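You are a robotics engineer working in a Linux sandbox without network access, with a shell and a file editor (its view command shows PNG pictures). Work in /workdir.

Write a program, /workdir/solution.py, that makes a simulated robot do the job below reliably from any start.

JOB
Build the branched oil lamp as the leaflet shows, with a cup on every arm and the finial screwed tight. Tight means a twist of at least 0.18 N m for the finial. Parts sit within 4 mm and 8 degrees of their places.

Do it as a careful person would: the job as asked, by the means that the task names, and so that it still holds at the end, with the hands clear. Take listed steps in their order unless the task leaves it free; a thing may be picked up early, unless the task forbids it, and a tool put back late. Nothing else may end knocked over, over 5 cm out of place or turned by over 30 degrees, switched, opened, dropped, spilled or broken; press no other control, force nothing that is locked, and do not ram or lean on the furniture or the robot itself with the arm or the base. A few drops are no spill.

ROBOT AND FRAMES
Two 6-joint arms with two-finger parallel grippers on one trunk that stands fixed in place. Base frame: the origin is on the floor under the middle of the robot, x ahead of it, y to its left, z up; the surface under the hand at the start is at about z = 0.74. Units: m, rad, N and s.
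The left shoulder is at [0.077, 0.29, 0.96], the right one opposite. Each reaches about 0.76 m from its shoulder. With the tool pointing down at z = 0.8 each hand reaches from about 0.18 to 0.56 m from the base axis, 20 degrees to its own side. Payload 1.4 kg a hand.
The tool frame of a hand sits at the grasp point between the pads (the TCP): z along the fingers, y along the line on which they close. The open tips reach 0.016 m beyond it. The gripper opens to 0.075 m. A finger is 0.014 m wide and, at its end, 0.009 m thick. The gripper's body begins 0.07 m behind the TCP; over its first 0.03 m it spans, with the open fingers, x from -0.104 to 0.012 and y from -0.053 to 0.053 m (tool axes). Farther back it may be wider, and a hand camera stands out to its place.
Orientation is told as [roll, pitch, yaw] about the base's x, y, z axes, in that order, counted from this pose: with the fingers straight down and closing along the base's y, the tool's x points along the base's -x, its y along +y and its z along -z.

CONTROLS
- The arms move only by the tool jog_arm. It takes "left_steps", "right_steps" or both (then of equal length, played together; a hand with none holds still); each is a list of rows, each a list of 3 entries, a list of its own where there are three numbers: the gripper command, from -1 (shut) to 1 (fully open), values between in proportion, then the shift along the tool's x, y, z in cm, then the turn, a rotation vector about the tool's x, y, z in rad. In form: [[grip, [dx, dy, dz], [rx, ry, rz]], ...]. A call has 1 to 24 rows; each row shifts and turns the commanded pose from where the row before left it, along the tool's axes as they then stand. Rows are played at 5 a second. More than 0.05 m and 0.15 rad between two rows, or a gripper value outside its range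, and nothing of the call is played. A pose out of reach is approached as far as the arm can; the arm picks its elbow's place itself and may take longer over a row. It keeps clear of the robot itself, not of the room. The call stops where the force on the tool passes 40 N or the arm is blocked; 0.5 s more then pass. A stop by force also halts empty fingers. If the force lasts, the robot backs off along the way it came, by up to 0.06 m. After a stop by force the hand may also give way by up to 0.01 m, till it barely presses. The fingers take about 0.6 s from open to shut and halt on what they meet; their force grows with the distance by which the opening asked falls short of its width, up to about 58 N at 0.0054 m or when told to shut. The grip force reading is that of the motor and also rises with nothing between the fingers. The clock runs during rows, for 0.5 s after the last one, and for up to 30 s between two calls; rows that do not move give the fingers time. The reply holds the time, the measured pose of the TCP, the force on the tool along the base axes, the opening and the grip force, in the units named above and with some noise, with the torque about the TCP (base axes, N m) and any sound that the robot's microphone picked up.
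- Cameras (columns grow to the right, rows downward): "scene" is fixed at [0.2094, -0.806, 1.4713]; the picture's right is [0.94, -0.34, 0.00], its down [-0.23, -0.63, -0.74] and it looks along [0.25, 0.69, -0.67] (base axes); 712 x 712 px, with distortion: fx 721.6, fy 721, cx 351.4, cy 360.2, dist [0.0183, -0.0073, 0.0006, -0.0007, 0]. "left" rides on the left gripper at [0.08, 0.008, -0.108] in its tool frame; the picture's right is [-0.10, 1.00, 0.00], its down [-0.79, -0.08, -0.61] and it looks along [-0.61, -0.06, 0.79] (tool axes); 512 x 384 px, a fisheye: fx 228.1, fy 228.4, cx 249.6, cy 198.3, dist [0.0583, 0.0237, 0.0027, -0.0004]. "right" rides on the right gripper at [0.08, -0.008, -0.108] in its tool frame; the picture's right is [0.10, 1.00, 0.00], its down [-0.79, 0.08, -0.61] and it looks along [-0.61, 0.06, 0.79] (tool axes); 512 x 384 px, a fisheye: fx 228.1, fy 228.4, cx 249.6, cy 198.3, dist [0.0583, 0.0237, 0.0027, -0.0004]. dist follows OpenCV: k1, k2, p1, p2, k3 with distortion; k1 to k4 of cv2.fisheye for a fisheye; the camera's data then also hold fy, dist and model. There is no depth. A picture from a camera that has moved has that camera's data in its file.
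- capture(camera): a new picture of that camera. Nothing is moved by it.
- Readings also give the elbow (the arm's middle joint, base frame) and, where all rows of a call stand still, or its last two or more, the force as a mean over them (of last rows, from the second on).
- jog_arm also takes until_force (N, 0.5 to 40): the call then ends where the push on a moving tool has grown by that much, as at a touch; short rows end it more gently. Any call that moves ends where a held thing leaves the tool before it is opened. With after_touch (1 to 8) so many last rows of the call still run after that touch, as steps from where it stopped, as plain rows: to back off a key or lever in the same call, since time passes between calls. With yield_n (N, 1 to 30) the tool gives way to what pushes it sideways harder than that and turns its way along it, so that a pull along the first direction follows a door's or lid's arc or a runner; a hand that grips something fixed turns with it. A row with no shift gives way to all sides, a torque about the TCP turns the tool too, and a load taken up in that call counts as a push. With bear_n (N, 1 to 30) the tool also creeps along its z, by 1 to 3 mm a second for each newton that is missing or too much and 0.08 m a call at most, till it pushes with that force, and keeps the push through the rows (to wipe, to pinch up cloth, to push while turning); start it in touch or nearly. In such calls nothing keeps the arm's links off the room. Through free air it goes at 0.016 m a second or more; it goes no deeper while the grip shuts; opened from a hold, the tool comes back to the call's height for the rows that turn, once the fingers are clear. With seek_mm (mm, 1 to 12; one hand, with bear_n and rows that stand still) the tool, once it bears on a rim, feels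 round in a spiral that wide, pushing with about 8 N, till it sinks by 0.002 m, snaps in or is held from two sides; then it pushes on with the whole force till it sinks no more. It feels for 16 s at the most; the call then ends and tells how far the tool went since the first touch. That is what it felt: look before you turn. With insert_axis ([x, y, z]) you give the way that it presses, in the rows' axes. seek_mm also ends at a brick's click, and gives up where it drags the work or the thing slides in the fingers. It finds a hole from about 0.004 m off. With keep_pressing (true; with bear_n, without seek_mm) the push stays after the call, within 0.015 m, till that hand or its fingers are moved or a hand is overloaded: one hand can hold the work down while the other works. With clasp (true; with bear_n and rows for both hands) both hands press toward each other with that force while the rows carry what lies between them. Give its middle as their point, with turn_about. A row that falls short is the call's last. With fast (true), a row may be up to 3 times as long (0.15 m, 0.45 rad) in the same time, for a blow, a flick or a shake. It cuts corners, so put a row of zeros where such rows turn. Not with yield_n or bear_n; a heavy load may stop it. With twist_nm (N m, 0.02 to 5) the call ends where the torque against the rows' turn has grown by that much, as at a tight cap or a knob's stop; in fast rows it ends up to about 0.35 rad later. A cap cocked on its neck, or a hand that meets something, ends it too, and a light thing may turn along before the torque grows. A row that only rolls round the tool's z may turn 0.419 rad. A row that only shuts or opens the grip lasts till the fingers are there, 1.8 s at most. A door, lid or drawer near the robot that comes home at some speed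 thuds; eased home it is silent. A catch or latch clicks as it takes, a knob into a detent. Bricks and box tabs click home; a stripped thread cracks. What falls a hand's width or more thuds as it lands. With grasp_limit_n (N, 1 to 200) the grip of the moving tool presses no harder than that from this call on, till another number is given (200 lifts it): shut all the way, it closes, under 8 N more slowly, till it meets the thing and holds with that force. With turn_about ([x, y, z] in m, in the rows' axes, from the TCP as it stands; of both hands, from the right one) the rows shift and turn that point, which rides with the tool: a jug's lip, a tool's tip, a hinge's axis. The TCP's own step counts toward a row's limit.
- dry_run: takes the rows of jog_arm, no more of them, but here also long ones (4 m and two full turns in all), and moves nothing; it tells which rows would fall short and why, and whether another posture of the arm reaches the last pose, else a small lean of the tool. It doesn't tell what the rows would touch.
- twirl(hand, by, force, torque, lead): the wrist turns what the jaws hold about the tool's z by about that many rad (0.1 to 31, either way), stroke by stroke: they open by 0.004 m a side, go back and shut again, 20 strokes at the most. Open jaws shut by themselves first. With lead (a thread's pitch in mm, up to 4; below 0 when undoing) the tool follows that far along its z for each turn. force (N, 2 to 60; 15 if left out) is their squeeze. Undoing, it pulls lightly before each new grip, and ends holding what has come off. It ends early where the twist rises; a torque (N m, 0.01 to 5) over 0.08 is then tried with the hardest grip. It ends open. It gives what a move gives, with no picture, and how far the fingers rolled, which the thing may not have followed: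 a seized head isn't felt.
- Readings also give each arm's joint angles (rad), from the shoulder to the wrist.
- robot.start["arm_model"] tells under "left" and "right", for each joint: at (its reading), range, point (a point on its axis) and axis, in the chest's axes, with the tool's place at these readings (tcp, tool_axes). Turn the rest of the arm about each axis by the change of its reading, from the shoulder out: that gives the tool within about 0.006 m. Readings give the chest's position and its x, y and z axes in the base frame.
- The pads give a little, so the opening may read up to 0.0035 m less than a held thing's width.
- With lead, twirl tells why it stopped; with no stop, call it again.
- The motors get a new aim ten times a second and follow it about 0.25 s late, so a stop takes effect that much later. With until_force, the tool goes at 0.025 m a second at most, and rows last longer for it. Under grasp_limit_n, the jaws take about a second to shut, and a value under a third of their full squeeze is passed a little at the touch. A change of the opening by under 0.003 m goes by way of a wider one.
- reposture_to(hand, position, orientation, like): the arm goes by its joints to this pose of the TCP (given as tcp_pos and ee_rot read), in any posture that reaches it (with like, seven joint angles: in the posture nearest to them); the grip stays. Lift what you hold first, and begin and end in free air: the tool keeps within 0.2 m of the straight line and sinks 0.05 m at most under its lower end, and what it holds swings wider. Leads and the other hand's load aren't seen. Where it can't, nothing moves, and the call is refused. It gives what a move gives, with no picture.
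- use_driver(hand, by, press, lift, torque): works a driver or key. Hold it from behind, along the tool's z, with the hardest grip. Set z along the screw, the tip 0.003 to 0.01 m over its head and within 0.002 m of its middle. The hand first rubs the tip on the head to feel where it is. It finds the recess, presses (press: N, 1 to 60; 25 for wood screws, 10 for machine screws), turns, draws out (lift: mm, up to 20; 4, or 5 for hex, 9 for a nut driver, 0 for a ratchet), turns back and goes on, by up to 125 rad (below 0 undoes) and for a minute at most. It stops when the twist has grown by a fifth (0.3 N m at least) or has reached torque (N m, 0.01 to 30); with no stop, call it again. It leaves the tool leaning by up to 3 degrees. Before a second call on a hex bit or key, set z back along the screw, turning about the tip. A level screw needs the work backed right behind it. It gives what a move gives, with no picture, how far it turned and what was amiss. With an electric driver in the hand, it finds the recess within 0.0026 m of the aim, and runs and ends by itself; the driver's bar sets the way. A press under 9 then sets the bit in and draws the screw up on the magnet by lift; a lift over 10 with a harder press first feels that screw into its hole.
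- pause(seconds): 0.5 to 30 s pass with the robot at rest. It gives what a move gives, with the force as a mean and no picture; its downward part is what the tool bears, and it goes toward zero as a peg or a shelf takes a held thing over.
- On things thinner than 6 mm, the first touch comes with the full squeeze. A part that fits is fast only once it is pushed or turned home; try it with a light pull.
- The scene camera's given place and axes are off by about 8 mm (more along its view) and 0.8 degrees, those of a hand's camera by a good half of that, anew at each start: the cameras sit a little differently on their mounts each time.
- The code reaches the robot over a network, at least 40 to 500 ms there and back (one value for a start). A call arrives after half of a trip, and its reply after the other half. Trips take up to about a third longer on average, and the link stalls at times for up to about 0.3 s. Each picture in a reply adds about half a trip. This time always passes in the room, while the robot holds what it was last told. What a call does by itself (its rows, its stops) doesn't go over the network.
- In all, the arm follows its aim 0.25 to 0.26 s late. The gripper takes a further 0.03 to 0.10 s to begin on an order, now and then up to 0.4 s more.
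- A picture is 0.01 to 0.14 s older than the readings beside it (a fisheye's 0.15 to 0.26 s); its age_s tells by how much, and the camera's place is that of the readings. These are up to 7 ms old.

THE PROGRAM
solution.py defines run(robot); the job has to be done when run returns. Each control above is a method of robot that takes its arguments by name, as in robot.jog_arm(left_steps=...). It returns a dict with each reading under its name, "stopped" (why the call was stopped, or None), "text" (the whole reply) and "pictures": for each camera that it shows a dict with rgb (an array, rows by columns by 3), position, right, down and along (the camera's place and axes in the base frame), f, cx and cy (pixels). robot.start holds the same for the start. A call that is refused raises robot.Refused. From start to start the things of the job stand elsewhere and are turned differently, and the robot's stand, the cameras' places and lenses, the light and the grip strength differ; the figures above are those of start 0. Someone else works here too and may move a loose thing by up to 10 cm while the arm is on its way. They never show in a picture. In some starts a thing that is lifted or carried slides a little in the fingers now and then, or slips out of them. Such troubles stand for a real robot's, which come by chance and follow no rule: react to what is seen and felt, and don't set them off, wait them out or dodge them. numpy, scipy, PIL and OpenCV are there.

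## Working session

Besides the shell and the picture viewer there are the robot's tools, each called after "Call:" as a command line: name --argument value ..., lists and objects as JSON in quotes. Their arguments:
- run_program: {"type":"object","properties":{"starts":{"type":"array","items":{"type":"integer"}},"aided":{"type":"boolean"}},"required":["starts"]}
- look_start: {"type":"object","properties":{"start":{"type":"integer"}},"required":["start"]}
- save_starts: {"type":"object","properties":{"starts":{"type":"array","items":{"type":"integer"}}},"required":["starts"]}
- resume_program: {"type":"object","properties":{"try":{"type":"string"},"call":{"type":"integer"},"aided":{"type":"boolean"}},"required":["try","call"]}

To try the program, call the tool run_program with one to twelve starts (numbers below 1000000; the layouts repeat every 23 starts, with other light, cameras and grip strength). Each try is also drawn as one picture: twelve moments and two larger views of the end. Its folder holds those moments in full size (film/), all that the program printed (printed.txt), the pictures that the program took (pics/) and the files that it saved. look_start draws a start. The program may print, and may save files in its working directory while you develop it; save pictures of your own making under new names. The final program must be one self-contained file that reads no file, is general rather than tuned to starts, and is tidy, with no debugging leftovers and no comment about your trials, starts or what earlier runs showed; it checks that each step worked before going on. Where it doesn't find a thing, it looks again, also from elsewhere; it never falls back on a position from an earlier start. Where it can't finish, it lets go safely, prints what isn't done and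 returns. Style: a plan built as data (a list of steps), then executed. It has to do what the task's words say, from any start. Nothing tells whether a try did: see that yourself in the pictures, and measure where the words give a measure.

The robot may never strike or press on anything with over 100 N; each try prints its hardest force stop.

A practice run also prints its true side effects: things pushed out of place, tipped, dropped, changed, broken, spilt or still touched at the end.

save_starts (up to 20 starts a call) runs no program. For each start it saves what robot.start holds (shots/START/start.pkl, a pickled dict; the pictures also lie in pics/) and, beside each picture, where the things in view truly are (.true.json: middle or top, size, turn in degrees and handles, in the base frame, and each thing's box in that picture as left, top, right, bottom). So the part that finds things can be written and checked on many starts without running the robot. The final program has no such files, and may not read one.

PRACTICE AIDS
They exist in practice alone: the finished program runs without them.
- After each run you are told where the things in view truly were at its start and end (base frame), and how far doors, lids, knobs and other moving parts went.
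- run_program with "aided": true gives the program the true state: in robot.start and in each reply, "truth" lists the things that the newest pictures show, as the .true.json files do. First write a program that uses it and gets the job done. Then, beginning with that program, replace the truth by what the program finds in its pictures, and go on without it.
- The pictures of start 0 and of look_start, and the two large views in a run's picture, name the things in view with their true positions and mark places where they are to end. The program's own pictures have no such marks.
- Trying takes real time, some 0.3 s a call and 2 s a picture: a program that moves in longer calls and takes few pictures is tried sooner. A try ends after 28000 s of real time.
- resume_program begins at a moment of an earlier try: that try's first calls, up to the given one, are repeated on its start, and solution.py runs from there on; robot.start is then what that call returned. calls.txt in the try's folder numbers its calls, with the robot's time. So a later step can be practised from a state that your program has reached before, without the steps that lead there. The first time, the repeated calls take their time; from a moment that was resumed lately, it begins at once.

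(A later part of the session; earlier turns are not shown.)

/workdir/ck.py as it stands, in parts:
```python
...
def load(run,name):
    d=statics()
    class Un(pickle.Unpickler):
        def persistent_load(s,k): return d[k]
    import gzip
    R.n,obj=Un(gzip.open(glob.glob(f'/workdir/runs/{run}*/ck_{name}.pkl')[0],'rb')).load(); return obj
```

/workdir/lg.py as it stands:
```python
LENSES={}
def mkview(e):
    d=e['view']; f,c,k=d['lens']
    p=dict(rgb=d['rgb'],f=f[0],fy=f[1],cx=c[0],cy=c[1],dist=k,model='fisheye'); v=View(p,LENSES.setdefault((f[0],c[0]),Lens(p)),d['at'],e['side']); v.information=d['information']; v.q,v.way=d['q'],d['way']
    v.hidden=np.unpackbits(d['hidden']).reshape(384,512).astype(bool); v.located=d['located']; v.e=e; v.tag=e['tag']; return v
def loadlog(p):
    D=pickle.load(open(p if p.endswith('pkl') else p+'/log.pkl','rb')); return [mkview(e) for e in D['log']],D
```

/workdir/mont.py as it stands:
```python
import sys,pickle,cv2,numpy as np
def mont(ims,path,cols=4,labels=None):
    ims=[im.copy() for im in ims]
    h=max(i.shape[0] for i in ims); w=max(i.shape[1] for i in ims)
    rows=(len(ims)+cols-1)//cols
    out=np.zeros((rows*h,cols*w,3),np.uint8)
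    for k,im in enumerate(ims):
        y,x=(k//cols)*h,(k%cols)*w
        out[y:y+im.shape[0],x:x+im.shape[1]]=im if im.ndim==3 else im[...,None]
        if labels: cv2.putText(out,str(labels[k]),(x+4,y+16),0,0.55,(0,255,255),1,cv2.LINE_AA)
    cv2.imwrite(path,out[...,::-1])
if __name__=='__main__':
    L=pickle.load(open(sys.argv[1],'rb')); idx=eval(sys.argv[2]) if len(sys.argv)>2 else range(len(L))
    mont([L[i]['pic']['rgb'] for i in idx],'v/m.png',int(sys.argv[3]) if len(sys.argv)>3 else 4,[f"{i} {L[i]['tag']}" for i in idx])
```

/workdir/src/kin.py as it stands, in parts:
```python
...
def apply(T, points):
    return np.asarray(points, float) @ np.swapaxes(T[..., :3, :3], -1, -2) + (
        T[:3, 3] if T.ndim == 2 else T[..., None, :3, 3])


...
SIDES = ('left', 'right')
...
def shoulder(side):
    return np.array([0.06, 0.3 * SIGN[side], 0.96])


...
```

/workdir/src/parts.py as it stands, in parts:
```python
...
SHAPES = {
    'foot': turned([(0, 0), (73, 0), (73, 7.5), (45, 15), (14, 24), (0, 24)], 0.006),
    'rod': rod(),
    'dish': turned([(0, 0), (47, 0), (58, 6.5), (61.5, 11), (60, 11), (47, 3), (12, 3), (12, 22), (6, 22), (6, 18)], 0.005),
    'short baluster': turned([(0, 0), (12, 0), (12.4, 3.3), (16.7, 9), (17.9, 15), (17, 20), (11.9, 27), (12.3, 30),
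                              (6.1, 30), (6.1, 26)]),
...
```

```bash
cd /workdir; cat src/find.py; cat exp/dbg.py exp/e7.py exp/x1.py ck.py ov.py t8.py
```

```text
# ---------------------------------------------------------------- finding parts in pictures

STANDING = spread((2, 2, 0.2), (0.1, 0.1, 3))


class Thing(Guess):
    """A part of the lamp. Its pose counts from its host: the part it sits on, a hand's camera, or else the room."""

    def __init__(self, kind, at):
        super().__init__(at, spread(5, 12))
        self.kind, self.shape, self.likeness = kind, SHAPES[kind], 0.0
        self.host, self.guests, self.doubt = None, [], spread(2, 3)
        rise = self.middle[2] - self.shape.middle[2] - TABLE
        self.standing = 'arm' not in kind and at[2, 2] > 0.9 and abs(rise) < 0.007
        if self.standing:
            self.at = pose(swing(at[:3, 2], EZ) @ at[:3, :3], self.middle - (self.shape.middle[2] + rise) * EZ)
            self.information, self.doubt = spread((5, 5, 0.3), (0.2, 0.2, 15)), STANDING

    def put(self, host, place, doubt):
        """Gives the thing a new host, and a doubt that each later fit of its pose begins with."""
        if self.host:
            self.host.guests.remove(self)
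        self.host, self.at, self.doubt = host, inv(host.place) @ place if host else place, doubt
        if host:
            host.guests.append(self)

    @property
    def place(self):
        return self.host.place @ self.at if self.host else self.at

    @property
    def chain(self):
        return (self.host.chain if self.host else []) + [(self, False)]

    @property
    def family(self):
        return [self] + [thing for guest in self.guests for thing in guest.family]

    @property
    def middle(self):
        return apply(self.place, self.shape.middle)

    @property
    def solid(self):
        return self.shape, self.place


def lattice(low, high, size):
    return np.stack(np.meshgrid(*(np.arange(a, b, size, dtype=np.float32) for a, b in zip(low, high)), indexing='ij'), -1)


def in_the_way(solids, view, target, radius):
    """Those of the solids that may hide, or be hidden by, a ball about the target."""
    eye = view.at[:3, 3]
    rays = np.array([apply(at, shape.middle) for shape, at in solids] + [target]) - eye
    size = np.arcsin(np.minimum(np.r_[[shape.radius for shape, _ in solids], radius] / np.linalg.norm(rays, axis=1), 1))
    apart = np.arccos(np.clip(unit(rays) @ unit(rays[-1]), -1, 1))
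    return [solid for solid, near in zip(solids, apart < size + size[-1]) if near]


def silhouette(view, shape, at):
    """A window of the picture about the shape, and the pixels in it that the shape covers."""
    uv, size = view.pixels(apply(at, shape.skin)), (view.lens.width, view.lens.height)
    (left, top), (right, bottom) = np.clip([uv.min(0) - 6, uv.max(0) + 7], 0, size).astype(int)
    window, back = np.s_[top:bottom, left:right], inv(at) @ view.at
    rays, covered = view.lens.grid[window], np.zeros((bottom - top, right - left), np.uint8)
    if covered.size:
        cv2.fillConvexPoly(covered, cv2.convexHull((uv - (left, top)).round().astype(np.int32)), 1)
        covered = cv2.dilate(covered, np.ones((3, 3), np.uint8))
        covered[covered > 0] = shape.hides(apply(back, 2 * rays[covered > 0]), back[:3, 3])
    return window, covered


def widened(image, pixels):
    return cv2.dilate(image, cv2.getStructuringElement(cv2.MORPH_ELLIPSE, (2 * pixels + 1,) * 2))


def showing(views, thing, most=7):
    """Those of the views that show a thing best."""
    points = apply(thing.place, thing.shape.probes[0])
    worth = np.array([v.sample(v.clear, points).mean() ** 2 / np.linalg.norm(v.at[:3, 3] - thing.middle) for v in views])
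    return [views[k] for k in np.argsort(-worth)[:most] if worth[k] > 1.2]


def sightings_of(thing, views, solids):
    return [Sighting(v, thing.shape, [(Guess(v.at, v.information), True)] + thing.chain,
                     in_the_way(solids, v, thing.middle, thing.shape.radius), thing.kind != 'rod') for v in views]


def likeness(sightings, taken=None):
    """How well fitted sightings show their shape: new brass inside its outline, none round it, and its edges."""
    inside, around, edges = np.zeros((3, 2))
    for s in sightings:
        if s.count:
            T, lens = s.relative(), s.view.lens
            at, across = lens.project(apply(T, s.shape.edges[s.index[s.rim], 0])), s.across[s.rim]
            size = lens.f[0] / np.linalg.norm(apply(T, s.shape.middle))
            inner, outer = at - max(0.0022 * size, 1.2) * across, at + max(0.003 * size, 3) * across
            weight = s.share[s.rim] * ~s.shape.hides(apply(inv(T), 2 * lens.rays(outer)), inv(T)[:3, 3], 0.001)
            free = [1 - sample(taken[s.view], uv) if taken else 1 for uv in (inner, outer)]
            inside += (weight * free[0]) @ sample(s.view.evidence, inner), (weight * (1 + free[0]) / 2).sum()
            around += (weight * free[1]) @ np.maximum(sample(s.view.evidence, outer), 0), (weight * free[1]).sum()
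            edges += s.support * s.share.sum(), s.share.sum()
    inside, around, edges = (total / (weight + 3) for total, weight in (inside, around, edges))
    return ((1 + inside) / 2 - around) * np.sqrt(edges)


class Search:
    """Finds parts where the views agree on brass that no known thing accounts for."""
    CELL, LIKELY = 0.0025, 0.43

    def __init__(self, views, known, clutter):
        self.views, self.clutter, self.solids = views, clutter, clutter.rack + [clutter.top]
        self.rng = np.random.default_rng(len(views))
        self.taken = {view: np.zeros(view.hidden.shape, np.uint8) for view in views}
        for solid in known:
            self.account(*solid)

    def account(self, shape, at):
        self.solids.append((shape, at))
        for view in self.views:
            window, covered = silhouette(view, shape, at)
            if covered.size:
                self.taken[view][window] |= widened(covered, 2)

    def agreement(self, points, slack):
        """From zero to one: how well the views agree on new brass at the points, give or take some pixels."""
        against, support, shades = np.zeros(len(points)), np.zeros(len(points)), []
        possible = self.clutter.possible(points)
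        for shape, at in self.clutter.rack + [self.clutter.top]:
            depth = shape.depth(apply(inv(at), points))
            shades.append((shape, inv(at), (depth < 0.04) & (points[:, 2] < TABLE + shape.skin[:, 2].max())))
            possible &= depth > -0.009
        alive = np.nonzero(possible)[0]
        for view in self.views:
            uv = view.pixels(points[alive])
            seen = sample(widened(view.evidence, slack) if slack else view.evidence, uv)
            weight = np.minimum(0.15 / ((points[alive] - view.at[:3, 3]) ** 2).sum(1), 1) ** 1.5
            for shape, back, shaded in shades:
                close = np.nonzero(shaded[alive] & (seen < 0))[0]
                weight[close[shape.hides(apply(back, points[alive[close]]), apply(back, view.at[:3, 3]))]] = 0
            against[alive] += weight * np.maximum(-seen, 0)
            support[alive] += np.sqrt(weight) * np.maximum(seen, 0) * (1 - sample(self.taken[view], uv))
            alive = alive[against[alive] < 3.5]
        return np.exp(-against * 5 / (support + 2.5)) * np.clip(support - 0.9, 0, 1)

    def lumps(self, grid):
        """The lumps of new brass on a coarse grid: the corner and the finer cells' agreement of each."""
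        layers = np.array_split(grid, 1 + grid.size // 200000, 2)
        coarse = np.dstack([self.agreement(layer.reshape(-1, 3), 2).reshape(layer.shape[:3]) for layer in layers])
        labels = ndimage.label(coarse > 0.4, np.ones((3, 3, 3)))[0]
        for k, box in enumerate(ndimage.find_objects(labels)):
            if (labels[box] == k + 1).sum() > 12:
                mine = ndimage.binary_dilation(np.pad(labels[box] == k + 1, 2), np.ones((3, 3, 3)))
                mine, corner = np.kron(mine, np.ones((2, 2, 2), bool)), grid[box][0, 0, 0] - 4.5 * self.CELL
                cells = np.zeros(mine.shape, np.float32)
                cells[mine] = self.agreement(corner + np.argwhere(mine) * self.CELL, 0)
                if (cells > 0.5).sum() > 60:
                    yield corner, cells

    def match(self, kind, posture, corner, cells):
        """How well a part in some posture fits a lump at best, and in which pose."""
        shape, rng, full = SHAPES[kind], self.rng, np.argwhere(cells > 0.5) * self.CELL + corner
        inner, outer = shape.probes
        probes = (np.vstack([inner, outer]) - shape.middle).astype(np.float32) / self.CELL
        weights = np.r_[np.full(len(inner), 1 / len(inner)), np.full(len(outer), -0.6 / len(outer))].astype(np.float32)

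        def worth(R, p):
            at = (R.reshape(-1, 3).astype(np.float32) @ probes.T).reshape(len(R), 3, -1)
            at += ((p - corner) / self.CELL + 0.5)[..., None]
            return cells.ravel()[np.ravel_multi_index(at.astype(int).transpose(1, 0, 2), cells.shape, mode='clip')] @ weights

        standing = posture == 'usual' and 'arm' not in kind
        downs = [-EZ] if standing or posture == 'leaning' else shape.rests[:2 if posture == 'usual' else None]
        n = 300 if standing else int(30000 * shape.radius * min(len(downs) + 1, 5))
        rests, rest = np.array([swing(down, -EZ) for down in downs]), rng.integers(0, len(downs), n)
        lying = np.arange(n) < {'usual': n, 'leaning': 0, 'tumbled': n // 2}[posture]
        lean = Rotation.from_rotvec(rng.normal(0, 0.25, (n, 3)) * ~lying[:, None]).as_matrix()
        R = lean @ spin(2, rng.uniform(0, 2 * np.pi, n)) @ rests[rest]
        p = full[rng.integers(0, len(full), n)] - (R @ probes[rng.integers(0, len(inner), n), :, None])[..., 0] * self.CELL
        p[lying, 2] = TABLE - (rests[:, 2] @ (shape.skin - shape.middle).T).min(1)[rest[lying]]
        for size, kept in ((0.004, 40), (0.003, 25), (0.002, 12), (0.0015, 6), (0.001, 3)):
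            best = np.argsort(-worth(R, p))[:kept // 3 if standing else kept]
            R, p, n = np.repeat(R[best], 20, 0), np.repeat(p[best], 20, 0), 20 * len(best)
            change = rng.normal(0, size, (n, 6)) * (np.arange(n) % 20 > 0)[:, None]
            change[::1 if standing else 2, 2:5] = 0
            R, p = Rotation.from_rotvec(change[:, 3:] / shape.radius).as_matrix() @ R, p + change[:, :3]
        scores = worth(R, p)
        at = pose(R[scores.argmax()], p[scores.argmax()]) @ shift(*-shape.middle)
        covered = cKDTree(apply(at, shape.skin)[:, :2]).query(full[::1 + len(full) // 300, :2])[0] < 0.005
        return scores.max() + 0.5 * covered.mean(), at

    def offers(self, corner, cells, kinds):
        """The things that a lump may be, fitted to the pictures."""
        extent = np.linalg.norm(np.ptp(np.argwhere(cells > 0.5), axis=0)) * self.CELL
        kinds, things = [kind for kind in kinds if SHAPES[kind].radius < 0.9 * extent], []
        for posture in ('usual', 'leaning', 'tumbled'):
            if max((thing.likeness for thing in things), default=0) > 0.64:
                break
            matches = [(*self.match(kind, posture, corner, cells), kind) for kind in kinds if kind != 'foot' or posture == 'usual']
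            matches.sort(key=lambda match: -match[0])
            for score, at, kind in matches[:3]:
                if score > max(0.45, matches[0][0] - 0.22):
                    thing = Thing(kind, at)
                    sightings = sightings_of(thing, showing(self.views, thing), self.solids)
                    fit(sightings, (12, 8, 5, 3, 2) if kind in ('foot', 'dish') else (5, 3, 2))
                    thing.likeness = likeness(sightings, self.taken) - (0 if thing.standing or 'arm' in kind else 0.12)
                    things.append(thing)
        return things

    def run(self, low, high, wanted):
        """Finds up to the wanted numbers of each kind in a box of space, the likeliest things first."""
        wanted, found, offers = dict(wanted), [], []
        grids = [lattice(low, high, 2 * self.CELL)]
        while grids and any(wanted.values()):
            kinds = [kind for kind in wanted if wanted[kind]]
            for corner, cells in [lump for grid in grids for lump in self.lumps(grid)]:
                room = np.maximum(corner, low), np.minimum(corner + np.array(cells.shape) * self.CELL, high)
                offers += [(room, thing) for thing in self.offers(corner, cells, kinds)]
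            grids, settled = [], set()
            for room, thing in sorted(offers, key=lambda offer: -offer[1].likeness):
                clash = any((other.shape.depth(apply(inv(other.at) @ thing.at, thing.shape.probes[0])) < 0).mean() > 0.08
                            for other in found if np.linalg.norm(other.middle - thing.middle) < 0.15)
                if id(room) not in settled and wanted[thing.kind] and thing.likeness > self.LIKELY and not clash:
                    settled.add(id(room))
                    wanted[thing.kind] -= 1
                    found.append(thing)
                    self.account(*thing.solid)
                    grids.append(lattice(*room, 2 * self.CELL))
            self.log = getattr(self, 'log', []) + offers
            offers = []
        return found


# ---------------------------------------------------------------- what else is on the table

class Clutter:
    """The table's outline, the rack, and a height map of all that is not bare table."""
    CELL, CORNER, RACK_HEIGHT = 0.003, np.array([0.08, -0.96, TABLE]), 0.02

    def __init__(self, views):
        self.grid = lattice(self.CORNER, (1.04, 0.96, TABLE + 0.001), self.CELL)[:, :, 0]
        tables = [cv2.erode(view.table().astype(np.uint8), np.ones((3, 3), np.uint8)) for view in views]

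        def share(images, points, reach=0.8):
            near = [view.sample(view.clear, points) * (np.linalg.norm(points - view.at[:3, 3], axis=-1) < reach) for view in views]
            return sum(view.sample(image, points) * w for view, image, w in zip(views, images, near)) / (sum(near) + 1e-6)

        bare = share(tables, self.grid) > 0.05
        self.top = self.rectangle(self.largest(bare), -0.04, -0.001)
        inside = self.top[0].depth(apply(inv(self.top[1]), self.grid - 0.02 * EZ)) < -0.008
        self.bare, taken = bare & inside, ndimage.binary_opening(inside & ~bare, np.ones((2, 2)))
        colours = [view.ratios(0.8) for view in views]
        wood = [((yellow > 0.15) & (view.evidence < 0)).astype(np.uint8) for view, (_, yellow) in zip(views, colours)]
        pale = [((red < -0.25) & (yellow < 0.15)).astype(np.uint8) for red, yellow in colours]
        wood = ndimage.binary_closing(share(wood, self.grid + self.RACK_HEIGHT * EZ, 0.6) > 0.5, np.ones((5, 5))) & inside
        wood = self.largest(ndimage.binary_opening(wood, np.ones((7, 7))))
        self.rack = [self.rectangle(wood, 0, self.RACK_HEIGHT)] if wood.sum() * self.CELL ** 2 > 0.01 else []
        self.height, rising = np.zeros(bare.shape), taken.copy()
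        for z in np.arange(0.01, 0.3, 0.01):
            self.height[rising] = z
            rising[rising] = share(tables, self.grid[rising] + z * EZ) < 0.05
        leaflet = self.largest(taken & ndimage.binary_closing(share(pale, self.grid) > 0.5, np.ones((9, 9))))
        slope = np.cumsum(ndimage.binary_dilation(leaflet, np.ones((3, 15))), 0) * self.CELL * 1.9
        self.height = np.where(leaflet, np.minimum(slope, 0.3), self.height)
        self.leaflet = ndimage.binary_dilation(leaflet, np.ones((3, 21)))
        for solid in self.rack:
            self.erase(*solid)

    @staticmethod
    def largest(mask):
        labels, n = ndimage.label(mask)
        return labels == 1 + np.bincount(labels.ravel())[1:].argmax() if n else mask

    def rectangle(self, mask, low, high):
        """The box, between two heights over the table, that just covers a mask's cells."""
        middle, sides, angle = cv2.minAreaRect(self.grid[mask][:, :2].copy())
        shape = box(*(1000 * (np.array(sides) + self.CELL)), (1000 * low, 1000 * high), min(sides) / 25)
        return shape, pose(spin(2, np.radians(angle)), np.r_[middle, TABLE])

    def cells(self, points):
        return np.clip(((points - self.CORNER)[..., :2] / self.CELL).round().astype(np.int32), 0, np.array(self.bare.shape) - 1)

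    def possible(self, points):
        """Where a part can be: anywhere but in the leaflet, whose drawings look like brass."""
        return ~self.leaflet[tuple(self.cells(points).T)]

    def erase(self, shape, at):
        """Takes what a known thing accounts for out of the height map."""
        cells = self.cells(apply(at, shape.skin)).astype(np.int32)
        covered = cv2.fillConvexPoly(np.zeros(self.height.shape, np.uint8), cv2.convexHull(cells[:, ::-1].copy()), 1)
        self.height[(widened(covered, 3) > 0) & (self.height < 0.15)] = 0

    def cloud(self):
        """Points on the height map, on the rack and on the wall behind the table."""
        height = self.height * ndimage.binary_opening(self.height > 0, np.ones((3, 3)))
        height = np.maximum(height, 0.2 * ndimage.binary_dilation(
            ndimage.binary_opening(height > 0, np.ones((9, 9))) & (self.grid[..., 0] > self.grid[self.bare][:, 0].max() - 0.16)
            & (height < 0.15), np.ones((9, 9))))
        height = ndimage.maximum_filter(height, 2)[::2, ::2]
        lowest = ndimage.minimum_filter(height, 3)
        points = [self.grid[::2, ::2][(height > 0) & (height - d > lowest - 0.004)] + np.outer(height[(height > 0) & (height - d > lowest - 0.004)] - d, EZ)
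                  for d in np.arange(0, 0.3, 0.008)]
        wall = lattice((self.grid[self.bare][:, 0].max(), -0.9, TABLE), (self.grid[self.bare][:, 0].max() + 0.001, 0.9, 1.4), 0.03)
        return np.vstack(points + [wall.reshape(-1, 3), skin_of(self.rack)])


import pickle, time, io, os, sys, traceback, builtins
np.set_printoptions(precision=2,suppress=True,linewidth=170)
U=np.array([1000]*3+[57.3]*3)
class Counting:
    def __init__(s,robot,n=0): s._r,s.n,s.start,s.Refused,s.last=robot,n,robot.start,robot.Refused,robot.start; s.wait=0; s.t=0
    def __getattr__(s,name):
        f=getattr(s._r,name)
        def call(**k):
            t=time.time(); s.n+=1; s.last=f(**k); s.wait+=time.time()-t; s.t=s.last.get('t',s.t)
            if s.last.get('truth'): s.truth=s.last['truth']
            if s.last.get('stopped'): log('   STOP',name,s.last['stopped'])
            return s.last
        return call
R=None; LOGF=open('log.txt','w'); T0=time.time()
def log(*a): builtins.print('%d|%.0f'%(R.n,R.t),*a,file=LOGF,flush=True)
def statics():
    d={('shape',k):v for k,v in SHAPES.items()}; d['robot',]=R
    d.update({('class',k):v for k,v in globals().items() if isinstance(v,type) and v.__module__==Thing.__module__})
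    return d
def checkpoint(name,obj):
    ids={id(v):k for k,v in statics().items()}
    class P(pickle.Pickler):
        def persistent_id(s,o): return ids.get(id(o))
    for h in obj[0].hands:
        h.reply=None
        if h.view:
            for k in ('clear','shades','brass','evidence'): h.view.__dict__.pop(k,None)
        h.lens._grid=None
    import gzip
    with gzip.open(f'ck_{name}.pkl','wb',1) as f: P(f).dump((R.n,obj))
    log('checkpoint',name,'real %.0f wait %.0f cpu %.0f'%(time.time()-T0,R.wait,time.process_time()))
def restore(path):
    d=statics()
    class Un(pickle.Unpickler):
        def persistent_load(s,k): return d[k]
    import gzip
    R.n,obj=Un(gzip.open(path,'rb')).load()
    for h in obj[0].hands:
        pass
    return obj
def overlay(s,px=256,half=None):
    T=s.relative(); c=apply(T,s.shape.middle); half=half or min(max(s.shape.radius*1.2,0.03),0.07)
    if s.shape is SHAPES['rod']: c,half=apply(T,np.array([0,0,0.19])),0.04
    z=unit(c); y=unit(EY-z*(z@EY)); x=np.cross(y,z)
    u,w=np.meshgrid(*[np.linspace(-half,half,px)]*2)
    im=cv2.remap(s.view.rgb,s.view.lens.project(c+u[...,None]*x+w[...,None]*y).astype(np.float32),None,cv2.INTER_CUBIC)
    if s.count:
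        d=apply(T,s.shape.edges[s.index,0]); d=d*(np.linalg.norm(c)/(d@z))[:,None]
        for a,b in ((np.c_[d@x,d@y]+half)*(px-1)/2/half).round().astype(int):
            if 0<=a<px and 0<=b<px: im[b,a]=(0,255,0)
    return im
def snap(seen,tag=''):
    ims=[overlay(s) for S in seen.values() for s in S if s.count]
    if ims:
        im=np.hstack(ims[:6]).copy(); cv2.putText(im,f'{R.n} {tag}',(3,14),0,0.45,(0,255,255),1); os.makedirs('ov',exist_ok=True); cv2.imwrite(f'ov/{R.n:04d}{tag}.jpg',im[...,::-1])
_refit=Bench.refit
def refit(self,things,views,*a,**k):
    before={t:t.place for t in things}; seen=_refit(self,things,views,*a,**k)
    log('  fit',' | '.join('%s %s s=%s'%(t.kind,(np.r_[t.middle-apply(before[t],t.shape.middle),rotvec(t.place[:3,:3]@before[t][:3,:3].T)]*U).round(1),','.join('%.2f/%d'%(s.support,s.count) for s in S)) for t,S in seen.items()),'loc',[int(v.marks is not None) for v in views])
    snap(seen); return seen
Bench.refit=refit
def tool_pose(pitch=0,yaw=0,p=(0,0,0),roll=0):
    return pose(spin(2,np.radians(yaw))@spin(1,-np.radians(pitch))@spin(0,np.radians(roll))@DOWN,p)
def truth(name): return [(t['centre'],t['yaw'],t['tilt']) for t in getattr(R,'truth',[]) if name in t['name']]
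def run(robot):
    global R
    R=Counting(robot)
    try: main(R)
    except Exception: log(traceback.format_exc()); builtins.print('EXC',traceback.format_exc()[-300:])
    log('end real %.0f wait %.0f cpu %.0f'%(time.time()-T0,R.wait,time.process_time()))
def lower(hand,aim,heights,**o):
    for h in heights:
        stop=hand.glide(aim(h),**o)
        log('   low %.1f'%(h*1e3),stop,(hand.tool[:3,3]-aim(h)[:3,3])*1e3,'F',hand.force,'w %.1f'%(hand.width*1e3))
        if stop: return stop
def stack(bench,kind):
    thing=bench.of_kind(kind)[0]
    way=min((w for h in bench.hands for w in plan_direct(bench,h,thing)),key=lambda w:w[0])[1]; hand=way.hand
    log(kind,hand.side,'drop',way.drop,'pivot',np.degrees(way.pivot),'tilt',np.degrees(np.arccos(-way.grasps.tools[2,2])),'depth',way.grasps.depth)
    pick(bench,hand,thing,way.grasps); log('held w',hand.width,'slid',untwist(inv(way.grasps.tools)@hand.grasp)*U,'F',hand.force)
    aim=line_up(bench,way); checkpoint(kind.replace(' ','_')+'_over',(bench,way))
    top=lead(kind); turning=max(0.16-HEIGHTS[kind]-way.grasps.pinch[2],way.drop)
    if lower(hand,aim,[top-0.01,top-0.025,turning]if turning<top-0.03 else [top-0.01,top-0.025],until_force=15): return False
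    bench.refit([thing,way.hosts],[bench.eyes.look(h) for h in bench.hands])
    if way.pivot:
        hand.grip(0.0,grasp_limit_n=LIGHT); place=thing.place
        g=Grasps(hand.grasp,0,apply(inv(hand.grasp),way.grasps.pinch)[2],0); n=pieces(abs(way.pivot),0.12)
        q,w,C=hand.q,hand.way,[]
        for s in np.arange(1,n+1)/n:
            goal=hand.joints(place@g.pivoted(s*way.pivot).tools)[0]; q,w=goal,np.clip(w+(goal-q)/0.002,-1,1); C.append(goal+hand.bias+hand.FRICTION*w)
        log('pivot',hand.play(hand.aims(C),1),untwist(inv(place@g.pivoted(way.pivot).tools)@hand.tool)*U,hand.force)
        hand.grip(0.0,grasp_limit_n=FIRM)
        thing.put(hand,place,spread((2,0.7,2),(1,3,1),inv(hand.tool)@place))
        bench.refit([thing,way.hosts],[bench.eyes.look(h) for h in bench.hands],(8,5,3,2))
        log('  off',untwist(inv(way.hosts.place@way.seats)@thing.place)*U)
    lower(hand,aim,[(turning+way.drop)/2,way.drop+0.01,way.drop],until_force=15)
    hand.grip(way.grasps.width+SLACK)
    thing.put(way.hosts,way.hosts.place@way.seats,spread((0.5,0.5,1),(1,1,3)))
    hand.glide(drawn_back(hand.tool,0.045))
    bench.refit([thing,way.hosts],[bench.eyes.look(h) for h in bench.hands]); log('seated',untwist(inv(way.seats)@thing.at)*U,truth(kind.split()[-1]),truth('foot'))
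    bench.park(hand.other)
    checkpoint(kind.replace(' ','_'),(bench,)); return True
def main(robot):
    bench,=restore('/workdir/runs/010_start26/ck_boot.pkl')
    foot=bench.of_kind('foot')[0]; foot.at=pose(None,np.r_[foot.at[:2,3]+[-0.001,0.001],TABLE]); foot.doubt=STANDING
    find_rod(bench); log('rod yaw',np.degrees(np.arctan2(foot.at[1,0],foot.at[0,0]))%90); checkpoint('rod',(bench,))
    for kind in ('dish','short baluster','cross hub'):
        if not stack(bench,kind): break
def lamp_shifts(bench):
    foot=bench.of_kind('foot')[0]; places=table_places(bench,foot); p=places[:,:2,3]
    far=np.max([np.linalg.norm(p-shoulder(s)[:2],axis=1) for s in SIDES],0)
    loose=np.array([t.middle[:2] for t in bench.things if t not in foot.family]); d=np.linalg.norm(p[:,None]-loose,axis=-1)
    cost=12*np.maximum(far-0.42,0)+4*np.maximum(0.17-d,0).sum(1); keep=cKDTree(skin_of(bench.solids(foot.family))[:,:2]).query(p)[0]>0.085
    places,cost=places[keep],cost[keep]; best=np.argsort(cost)[:2000]; best=np.tile(best,10)
    return plan_shifts(bench,bench.hands[1],foot,places[best],cost[best])
def handover(bench,giver,thing):
    g=Grasps.drawn(thing.kind,bench.rng,False,thing.place); stops=taking(bench,giver,thing,g)
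    if not len(sift(g.cost,stops,1)[0]): return []
    M=plan_mounts(bench,giver.other,thing,Grasps.drawn(thing.kind,bench.rng,True),wanted=5)
    return plan_passes(bench,giver,thing,g,stops,[m.grasps for _,m in M[:3]])
exec(open('/workdir/dev.py').read())
import glob
_cwd=os.getcwd(); os.makedirs('/workdir/runs/tmp',exist_ok=True); os.chdir('/workdir/runs/tmp')
exec(open('/workdir/exp/dbg.py').read()); LOGF=sys.stdout
class _R: n=0; t=0; wait=0
R=_R()
def load(run,name):
    d=statics()
    class Un(pickle.Unpickler):
        def persistent_load(s,k): return d[k]
    import gzip
    R.n,obj=Un(gzip.open(glob.glob(f'/workdir/runs/{run}*/ck_{name}.pkl')[0],'rb')).load(); return obj
import sys,glob,cv2,numpy as np
d=sys.argv[1]; d=glob.glob(f'runs/{d}*')[0]
fs=[f for p in sys.argv[2:] for f in sorted(glob.glob(f'{d}/ov/{p}.jpg'))]
ims=[cv2.imread(f) for f in fs]; W=1536; rows=[];cur=[]
for im in ims:
    if sum(i.shape[1] for i in cur)+im.shape[1]>W: rows.append(cur);cur=[]
    cur.append(im)
rows.append(cur); w=max(sum(i.shape[1] for i in r) for r in rows)
cv2.imwrite('v/m.png',np.vstack([np.pad(np.hstack(r),((0,0),(0,w-sum(i.shape[1] for i in r)),(0,0))) for r in rows]))
exec(open('ck.py').read())
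bench,=load('012','cross_hub'); foot=bench.of_kind('foot')[0]
for t in foot.family[2:]: t.at=shift(z=HEIGHTS[t.kind])@pose(spin(2,np.arctan2(t.at[1,0],t.at[0,0])))
exec(open('/workdir/exp/x1.py').read())
t0=time.time(); S=lamp_shifts(bench); print(time.time()-t0)
for c,g,p,z in S[:4]: print(c,p[:3,3],np.degrees(np.arctan2(p[1,0],p[0,0])),z-TABLE,np.degrees(np.arccos(-g.tools[2,2])))
foot.at=S[0][2]
for t in bench.of_kind('long arm'):
    for h in bench.hands:
        t0=time.time(); D=[]; t1=time.time(); P=handover(bench,h,t); print(t.middle,h.side,len(D),len(P),'%.1f %.1f'%(t1-t0,time.time()-t1))
        for c,g,k,p in P[:1]: print('   ',c,'give',g.pinch*1e3,g.tools[:3,1],g.tools[:3,2],'take',k.tools[:3,2],k.depth,'at',p[:3,3],(p@g.tools)[:3,2],(p@k.tools)[:3,2])
```

View /workdir/start0/pics/000_scene.png

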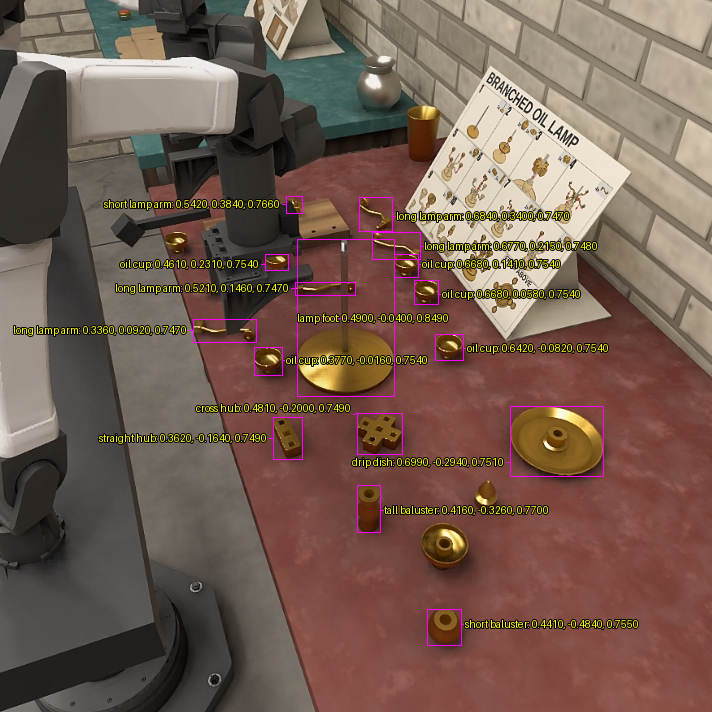

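```bash
cd /workdir; cat dev.py mock.py mkds.py tdet.py build.sh; ls ds; ls runs/012_start26 runs/012_start26/film; cat runs/012_start26/log.txt | cut -c1-220
```

```text
import sys,pickle,json,time,os
sys.path.insert(0,'/workdir')
for f in os.environ.get('MODS','head kin cam table shape fit body hand parts find eyes grasp bench plan skills').split():
    exec(compile(open(f'/workdir/src/{f}.py').read(),f'/workdir/src/{f}.py','exec'))
from mont import mont
np.set_printoptions(precision=4,suppress=True,linewidth=170)
U=np.array([1000]*3+[57.3]*3)
exec(open('/workdir/lg.py').read())
import pickle,numpy as np,solution as S
class Mock:
    class Refused(Exception): pass
    def __init__(s,n=0):
        s.start=pickle.load(open(f'/workdir/shots/{n}/start.pkl','rb')); s.r=dict(s.start); s.calls=0
        s.T={k:S.pose(S.Rotation.from_euler('xyz',s.r[k+'_ee_rot']).as_matrix()@S.DOWN,s.r[k+'_tcp_pos']) for k in S.SIDES}
    def jog_arm(s,**k):
        s.calls+=1
        for side in S.SIDES:
            for g,d,r in k.get(side+'_steps',[]):
                assert np.linalg.norm(d)<=5 and np.linalg.norm(r)<=0.15
                s.T[side]=s.T[side]@S.twist(np.r_[np.array(d)/100,r]); s.r[side+'_width']=0.0375*(g+1)
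            s.r[side+'_tcp_pos']=s.T[side][:3,3]; s.r[side+'_ee_rot']=S.Rotation.from_matrix(s.T[side][:3,:3]@S.DOWN).as_euler('xyz')
        return dict(s.r,stopped=None,text='')
    def capture(s,camera): return s.start
if __name__=='__main__':
    import json
    m=Mock(); m.start['truth']=json.load(open('shots/0/pics/000_scene.true.json'))['things']
    def chart(self,v): self.map=S.TableMap([]); return v
    S.Eyes.chart=chart; S.save=lambda **k:0
    S.run(m); print(m.calls)
exec(open('replay.py').read().split("if __name__")[0])
for r in sys.argv[1:]:
    views=rawviews(r); H=[FH(s) for s in SIDES]; E=Eyes(None,H); placed=E.chart(views); LOG=[]
    for h in H:
        m=np.abs(h.linkage.misfit(h.linkage.numbers,*h.linkage.record()).reshape(-1,6)).max(1)
        for v,x in zip(h.linkage.sightings,m):
            if x<12: LOG.append(dict(tag='survey',side=h.side,view=dict(rgb=v.rgb,lens=(v.lens.f,v.lens.c,v.lens.k),at=v.at,information=v.information,q=v.q,way=v.way,located=True,hidden=np.packbits(v.hidden))))
    n=int(r.split('start')[1])
    pickle.dump(dict(log=LOG,truth=json.load(open(f'shots/{n%23}/pics/000_scene.true.json'))['things']),open(f'ds/{n}.pkl','wb'))
exec(open('dev.py').read())
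NAMES={'lamp foot':'foot','long lamp arm':'long arm','short lamp arm':'short arm','oil cup':'cup','drip dish':'dish'}
def draw(V,things,path,ks):
    ims=[]
    for k in ks:
        v=V[k]; im=v.rgb.copy()
        for t in things:
            w,c=silhouette(v,*t.solid)
            if c.size: im[w][(widened(c,1)-c)>0]=(0,255,0)
            uv=v.pixels(t.middle); cv2.putText(im,t.kind[:2]+t.kind.split()[-1][0]+'%d'%(t.likeness*100),(int(uv[0])+8,int(uv[1])-8),0,0.35,(0,255,255),1)
        ims.append(im[:280])
    mont(ims,path,3)
tilt=lambda f: round(float(np.degrees(np.arccos(np.clip(f.at[2,2],-1,1)))))
if __name__=='__main__':
  for n in sys.argv[1:]:
    V,D=loadlog(f'ds/{n}.pkl'); t0=time.time()
    C=Clutter(V); tc=time.time()-t0; S=Search(V,[],C); F=S.run(np.array([0.12,-0.8,TABLE-0.0325]),np.array([0.8,0.8,TABLE+0.07]),COUNTS); dt=time.time()-t0
    for f in F: C.erase(*f.solid)
    pickle.dump((C.height.astype(np.float32),C.cloud(),[(np.ptp(s.skin,axis=0),a) for s,a in C.rack]),open(f'ds/{n}_clutter.pkl','wb'))
    E=[];miss=[]
    for t in D['truth']:
        kind=NAMES.get(t['name'],t['name']); c=np.array(t['centre'])
        d=[(np.linalg.norm((f.middle-c)[:2]),f) for f in F if f.kind==kind]
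        if not d or min(x[0] for x in d)>0.045:
            miss.append((kind,t['centre'][:2],t['tilt'],[(o.kind,round(float(o.likeness),2),tilt(o)) for _,o in S.log if np.linalg.norm((o.middle-c)[:2])<0.03][:3])); continue
        f=min(d,key=lambda x:x[0])[1]; E.append((f.middle-c)[:2])
        if abs(tilt(f)-t['tilt'])>10: miss.append(('tilt',kind,t['centre'][:2],t['tilt'],tilt(f)))
    miss+=[('tilt',f.kind,tilt(f)) for f in F if 'arm' not in f.kind and tilt(f)>5]
    short={k:v-sum(f.kind==k for f in F) for k,v in COUNTS.items() if v!=sum(f.kind==k for f in F)}
    rej=[t for _,t in S.log if min(np.linalg.norm(t.middle-f.middle) for f in F)>0.05]
    print(n,'%.0f/%.0fs'%(tc,dt),len(S.log),short or '',miss or '','worst',[(f.kind,round(float(f.likeness),2)) for f in sorted(F,key=lambda f:f.likeness)[:2]],'stray',[(t.kind,round(float(t.likeness),2),t.middle[:2].round(2).tolist()) for t in sorted(rej,key=lambda t:-t.likeness)[:1]],flush=True)
    pickle.dump([(f.kind,f.at,f.likeness,f.information) for f in F],open(f'ds/{n}_found.pkl','wb'))
#!/bin/bash
cd /workdir; cat "$@" > solution.py; python3 -c "import ast;ast.parse(open('/workdir/solution.py').read())"
23.pkl
23_clutter.pkl
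23_found.pkl
24.pkl
24_clutter.pkl
24_found.pkl
25.pkl
25_clutter.pkl
25_found.pkl
26.pkl
26_clutter.pkl
26_found.pkl
27.pkl
27_found.pkl
28.pkl
28_clutter.pkl
28_found.pkl
29.pkl
29_clutter.pkl
29_found.pkl
30.pkl
30_clutter.pkl
30_found.pkl
31.pkl
31_clutter.pkl
31_found.pkl
32.pkl
32_clutter.pkl
32_found.pkl
33.pkl
33_clutter.pkl
33_found.pkl
34.pkl
34_clutter.pkl
34_found.pkl
35.pkl
35_clutter.pkl
35_found.pkl
36.pkl
36_clutter.pkl
36_found.pkl
37.pkl
37_clutter.pkl
37_found.pkl
38.pkl
38_clutter.pkl
38_found.pkl
39.pkl
39_clutter.pkl
39_found.pkl
40.pkl
40_clutter.pkl
40_found.pkl
41.pkl
41_clutter.pkl
41_found.pkl
42.pkl
42_clutter.pkl
42_found.pkl
43.pkl
43_clutter.pkl
43_found.pkl
44.pkl
44_clutter.pkl
44_found.pkl
45.pkl
45_clutter.pkl
45_found.pkl
50.pkl
50_clutter.pkl
50_found.pkl
runs/012_start26:
calls.txt
ck_cross_hub.pkl
ck_cross_hub_over.pkl
ck_dish.pkl
ck_dish_over.pkl
ck_rod.pkl
ck_short_baluster.pkl
ck_short_baluster_over.pkl
film
film.png
log.txt
ov
pics
printed.txt
solution.py

runs/012_start26/film:
00_72s.png
01_87s.png
02_99s.png
03_113s.png
04_126s.png
05_144s.png
06_152s.png
07_169s.png
08_189s.png
09_210s.png
10_235s.png
11_260s.png
57|83 rod yaw 60.07234443504463
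57|83 checkpoint rod real 8 wait 6 cpu 3
57|83 dish right drop 0.0 pivot -26.25793353168128 tilt 31.220227468984465 depth 0.012165306800491202
60|92   fit dish [-0.1 -0.4 -0.1  0.   0.   4.8] s=0.93/392 loc [1]
65|96   fit dish [ 0.1  0.  -0.1  0.   0.  -4.9] s=0.81/389 loc [1]
70|102   fit dish [ 2.  -2.  -1.4  0.1 -0.1 -0.2] s=0.81/313 loc [1]
70|102 held w 0.023 slid [ 4.21 -0.11 -1.6  -0.04  0.43 -0.44] F [-0.3  0.5 -2.8]
72|106   fit dish [ 0.4  0.  -0.2 -0.1 -0.1 -0. ] s=0.79/313 | rod [ 0.8 -0.2 -0.   0.   0.   1.4] s=0.46/248 loc [1]
72|106   off [ 1.12 -4.14 22.2  -1.43  0.77 -1.79]
77|112   fit dish [ 0.   0.  -0.  -0.1  0.   0. ] s=0.79/314 | rod [ 0.4 -0.  -0.   0.   0.   0.7] s=0.47/234 loc [1]
77|112   off [-0.67 -1.14  9.18 -0.13  0.03 -0.92]
82|116   fit dish [-0.1 -0.   0.  -0.   0.   0. ] s=0.79/314 | rod [ 0.5  0.1 -0.   0.   0.   0.4] s=0.41/228 loc [1]
82|116   off [-1.18  0.76  3.48  0.18 -0.2  -0.37]
86|120 checkpoint dish_over real 35 wait 28 cpu 8
87|122    low 188.0 None [0.96 1.25 2.43] F [2.6 1.5 0.5] w 23.0
88|123    low 173.0 None [ 0.1  -0.52  1.37] F [-0.5  1.   0.3] w 23.0
89|126    low 124.0 None [-0.04 -0.04  1.28] F [-1.1 -0.1 -0.4] w 23.0
91|126   fit dish [ 0.1  0.1 -0.2  0.1  0.3  0. ] s=0.00/0,0.67/173 | rod [ 0.2  0.1 -0.1 -0.1 -0.  -2. ] s=0.00/0,0.60/209 loc [1, 1]
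93|130 pivot None [ 4.09 -0.77  3.53 -0.12  1.05 -0.85] [ 2.1  1.2 -1.9]
96|130   fit dish [-3.2 -0.2  0.7 -1.1 -0.4  0.3] s=0.00/0,0.44/175 | rod [-1.6 -0.1  0.2  0.  -0.  -0. ] s=0.00/0,0.60/271 loc [1, 1]
96|130   off [ -0.65   0.17 125.23  -0.78  -0.48   2.42]
97|135    low 62.0 None [ 0.18  0.31 -6.28] F [-0.8 -1.   0.4] w 21.7
98|138    STOP jog_arm stopped in row 5 (right hand): the force on the tool changed by as much as was asked; the commanded pose now lies on the row's line, as far along as the tool got
98|138    low 10.0 stopped in row 5 (right hand): the force on the tool changed by as much as was asked; the commanded pose now lies on the row's line, as far along as the tool got [0.39 0.75 3.78] F [-1.   1.2  0.6] w 2
102|140   fit dish [ 0.1  0.1  1.5  0.9 -2.4 -5.6] s=0.00/0,0.29/345 | rod [ 0.6 -0.   0.1  0.  -0.  -5.6] s=0.00/0,0.87/145 loc [1, 1]
102|140 seated [-0.18  0.07  1.36  2.45 -0.56  0.01] [([0.396, -0.114, 0.775], 124.0, 0)] [([0.395, -0.114, 0.849], 152.0, 0)]
102|140 checkpoint dish real 53 wait 45 cpu 10
102|140 short baluster right drop 0.0 pivot -46.92344266750047 tilt 12.810947143363105 depth 0.0077735265499704175
105|152   fit short baluster [ 0.2  0.3 -0.   0.  -0.   0.4] s=0.94/133 loc [1]
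110|157   fit short baluster [ 0.2  0.  -0.1  0.  -0.  -1.1] s=0.88/142 loc [1]
117|164   fit short baluster [ 1.3  0.4 -0.6  0.3 -0.3 -0. ] s=0.89/103 loc [1]
117|164 held w 0.035 slid [ 1.32  0.01 -3.71 -0.02  0.44 -0.2 ] F [ 8.9  2.5 -1.9]
119|167   fit short baluster [ 0.2  0.7 -0.9 -0.8  1.   0. ] s=0.79/104 | rod [-1.4 -0.5 -0.   0.   0.   2.9] s=0.82/219 loc [1]
119|167   off [-12.42   1.09  21.02   0.7   -1.25  -3.53]
124|174   fit short baluster [ 0.5  0.4 -0.4  0.1 -0.5 -0. ] s=0.80/105 | rod [-0.1 -0.1 -0.   0.   0.   1.8] s=0.78/197 loc [1]
124|174   off [-0.52  0.75  8.27 -0.06  0.76 -2.26]
129|178   fit short baluster [ 0.1  0.  -0.  -0.1 -0.3 -0. ] s=0.80/106 | rod [ 0.1  0.3  0.  -0.  -0.   1.2] s=0.74/197 loc [1]
129|178   off [-2.3   0.12  5.78  0.01  0.56 -1.15]
133|182 checkpoint short_baluster_over real 84 wait 67 cpu 19
134|184    low 166.0 None [ 0.64 -1.08  1.25] F [ 2.6  1.  -1.1] w 35.0
135|185    low 151.0 None [ 0.33 -1.34  1.89] F [2.  0.3 0.8] w 35.0
136|188    low 103.0 None [ 0.31 -0.54  2.56] F [-1.6 -1.5 -2.7] w 35.0
138|188   fit short baluster [ 0.2  0.5 -0.6 -0.7  0.3  0. ] s=0.00/0,0.71/69 | rod [-0.3 -0.8 -0.1 -0.  -0.1 -0. ] s=0.00/0,0.77/171 loc [1, 1]
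140|192 pivot None [ 0.58  1.69 -0.2   0.04  0.56 -0.33] [ 2.9  0.7 -2.3]
143|192   fit short baluster [-1.7 -0.6  0.6  1.3  0.1  0.5] s=0.00/0,0.53/52 | rod [ 0.4  0.6  0.  -0.   0.   0.2] s=0.00/0,0.70/181 loc [1, 1]
143|192   off [ -1.38  -1.79 104.33  -0.87   0.22   0.68]
144|196    low 51.5 None [0.89 1.24 3.1 ] F [0.7 0.  0.2] w 34.9
145|198    low 10.0 None [0.83 1.22 4.49] F [-0.1  0.5  0.1] w 34.9
146|200    low 0.0 None [1.47 1.45 4.2 ] F [ 1.3  2.1 -0.3] w 35.0
150|202   fit short baluster [ 0.2  0.8  2.3 -0.1 -0.1  2.1] s=0.00/0,0.66/79 | rod [ 0.1  0.9  0.2 -0.  -0.   2. ] s=0.00/0,0.92/93 loc [1, 1]
150|202 seated [-0.11  0.05  2.15  0.13  0.01  0.11] [([0.395, -0.114, 0.801], 105.0, 0), ([0.347, -0.424, 0.77], -124.0, 0)] [([0.395, -0.114, 0.849], 152.0, 0)]
150|202 checkpoint short_baluster real 102 wait 84 cpu 20
150|202 cross hub right drop 0.0 pivot -52.20121781106107 tilt 14.471504510417587 depth 0.012431739108766323
153|210   fit cross hub [ 0.2  0.1 -0.  -0.  -0.  -0.5] s=0.90/218 loc [1]
158|215   fit cross hub [ 0.1 -0.1 -0.  -0.  -0.   0.3] s=0.88/217 loc [1]
165|222   fit cross hub [ 1.4 -2.7  0.3 -1.  -0.7 -0. ] s=0.94/183 loc [1]
165|222 held w 0.0576 slid [ 1.26  0.03 -1.86 -0.11  1.06  0.04] F [ 0.4  0.1 -4.7]
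167|227   fit cross hub [ 0.1  0.5 -0.7  0.2 -0.   0.1] s=0.80/185 | rod [ 0.4  0.7  0.  -0.   0.  -1.5] s=0.87/119 loc [1]
167|227   off [ 2.66  3.12 19.51 -0.63 -0.87  1.62]
172|232   fit cross hub [ 0.1  0.2 -0.2  0.1  0.   0.1] s=0.79/185 | rod [ 0.  -0.1 -0.  -0.  -0.  -0.2] s=0.81/115 loc [1]
172|232   off [-2.56  1.51  9.9   0.35  0.52  0.35]
177|237   fit cross hub [ 0.2  0.2 -0.4 -0.  -0.2 -0.1] s=0.85/185 | rod [-0.  -0.1 -0.   0.   0.  -0.3] s=0.86/101 loc [1]
177|237   off [-0.68 -0.46 -0.39 -0.22 -0.13 -0.27]
181|241 checkpoint cross_hub_over real 129 wait 106 cpu 24
182|242    low 136.0 None [-0.7 -0.5  0.4] F [ 2.3  0.7 -1.7] w 57.6
183|244    low 121.0 None [-0.58  0.08 -0.1 ] F [ 0.7  0.4 -1.6] w 57.6
184|247    low 78.0 None [-1.06  0.09  0.77] F [-0.1  0.  -1.4] w 57.6
186|247   fit cross hub [ 0.  -0.1  0.1 -0.1 -0.2 -0.1] s=0.00/0,0.86/151 | rod [-0.4 -0.8 -0.   0.  -0.   0.6] s=0.00/0,0.57/126 loc [1, 1]
188|250 pivot None [0.91 1.97 0.03 0.39 0.05 0.04] [ 1.1 -0.7  1.4]
191|251   fit cross hub [-2.2 -0.5 -4.2 -2.8  2.  -0.6] s=0.00/0,0.53/124 | rod [-0.3 -0.   0.   0.   0.  -0.8] s=0.00/0,0.81/163 loc [1, 1]
191|251   off [-0.61 -0.15 75.06  0.12 -2.89 -0.9 ]
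192|254    low 39.0 None [0.01 1.   5.76] F [-1.   0.5  2.3] w 57.7
193|256    low 10.0 None [0.21 1.35 2.44] F [ 0.6  1.4 -0.7] w 57.7
194|257    low 0.0 None [0.32 1.29 5.65] F [-1.2 -0.4  3.9] w 57.7
198|260   fit cross hub [-0.6  0.1 -0.8 -0.2 -0.6  1. ] s=0.00/0,0.38/96 | rod [-0.1 -0.3  0.   0.   0.   1.8] s=0.00/0,0.87/151 loc [1, 0]
198|260 seated [-0.1  -0.45 -0.77  0.65  0.03 -0.74] [([0.395, -0.113, 0.825], 153.0, 0), ([0.617, -0.458, 0.749], 96.0, 0)] [([0.395, -0.114, 0.849], 152.0, 0)]
198|260 checkpoint cross_hub real 149 wait 125 cpu 26
198|260 end real 149 wait 125 cpu 26
```

```bash
cd /workdir; export OMP_NUM_THREADS=1; cat t7.py; cat > t9.py <<'E'
exec(open('dev.py').read())
S=400; ims=[]
for n in range(23,46):
    F=pickle.load(open(f'ds/{n}_found.pkl','rb'))
    im=np.full((int(0.68*S)-40,int(1.26*S),3),255,np.uint8)
    px=lambda p:np.c_[(0.63-p[:,1])*S,(0.78-p[:,0])*S].round().astype(np.int32)
    try:
        h,cl,rack=pickle.load(open(f'ds/{n}_clutter.pkl','rb'))
        for u,v in px(cl): cv2.circle(im,(int(u),int(v)),1,(190,190,190),-1)
    except Exception as e: pass
    for s in SIDES:
        for r in (0.34,0.5,0.62): cv2.circle(im,tuple(map(int,px(shoulder(s)[None])[0])),int(r*S),(200,255,200),1)
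    for kind,at,l,_ in F:
        c={'foot':(0,0,0),'cup':(0,0,255),'long arm':(255,0,0),'short arm':(255,0,255)}.get(kind,(200,140,0))
        if 'arm' in kind and at[2,2]>0.9: c=(0,160,0)
        for u,v in px(apply(at,SHAPES[kind].skin)): cv2.circle(im,(int(u),int(v)),0,c,-1)
    cv2.putText(im,str(n),(3,14),0,0.5,(0,0,0),1); im[-1]=0; im[:,-1]=0; ims.append(im)
ims.append(ims[0]*0)
cv2.imwrite('v/m.png',np.vstack([np.hstack(ims[i:i+3]) for i in range(0,24,3)])[...,::-1])
E
python3 t9.py
```

```text
exec(open('ck.py').read())
bench,views=load('010','rod'); rod=bench.of_kind('rod')[0]; foot=rod.host
foot.at=pose(spin(2,np.radians(61.7)),np.r_[foot.at[:2,3],TABLE])
def topmap(bench,path='/workdir/v/m.png'):
    im=np.zeros((500,1000,3),np.uint8); px=lambda p: np.c_[(0.85-p[:,1])/1.7*1000,(0.9-p[:,0])/1.7*1000].astype(int)
    for u,v in px(bench.clutter.grid[bench.clutter.bare]):
        if 0<=u<1000 and 0<=v<500: im[v:v+2,u:u+2]=(60,30,30)
    for P,c in ((bench.fixed.clouds[0][0].data,0),(skin_of(bench.solids()),1)):
        P=P[np.argsort(P[:,2])]
        for (u,v),z in zip(px(P),P[:,2]):
            if 0<=u<1000 and 0<=v<500: g=int(min(80+(z-TABLE)*1500,255)); im[v:v+2,u:u+2]=(g,g,0) if c else (0,g//2,g)
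    for s in SIDES: cv2.circle(im,tuple(px(shoulder(s)[None])[0].tolist()),int(.45/1.7*1000),(90,90,90))
    cv2.imwrite(path,im[...,::-1])
topmap(bench)
h=bench.hands[1]; names='f1 F1 f2 F2 palm body stalk cam upper elbow fore wrist'.split()
for t in [bench.of_kind('cross hub')[0],bench.of_kind('straight hub')[0]]+[bench.of_kind('cup')[k] for k in (1,3)]:
    g=Grasps.drawn(t.kind,bench.rng,True); s=taking(bench,h,t,g)[0]; idx=np.arange(len(g)); idx=idx[np.isfinite(s.strain(idx))]; idx=idx[np.argsort(g.cost[idx])[:200]]
    S=h.solids(h.joints(s.tools[idx])[0],s.width[idx]); print(t.kind,t.middle,'tilt',np.percentile(np.degrees(np.arccos(-s.tools[idx,2,2])),[0,50,100]))
    for O,n in ((Obstacles(),'table'),(Obstacles((TRUNK,.015),table=False),'trunk'),(Obstacles((bench.fixed.clouds[0][0].data,.002),table=False),'fixed'),(Obstacles((skin_of(bench.solids()),0),table=False),'things')):
        print('   ',n,{nm:int((O.room([x],0.008)<0.002).sum()) for nm,x in zip(names,S) if (O.room([x],0.008)<0.002).any()})Traceback (most recent call last):
  File "/workdir/t9.py", line 13, in <module>
    for kind,at,l,_ in F:
        ^^^^^^^^^^^
ValueError: too many values to unpack (expected 4)
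```

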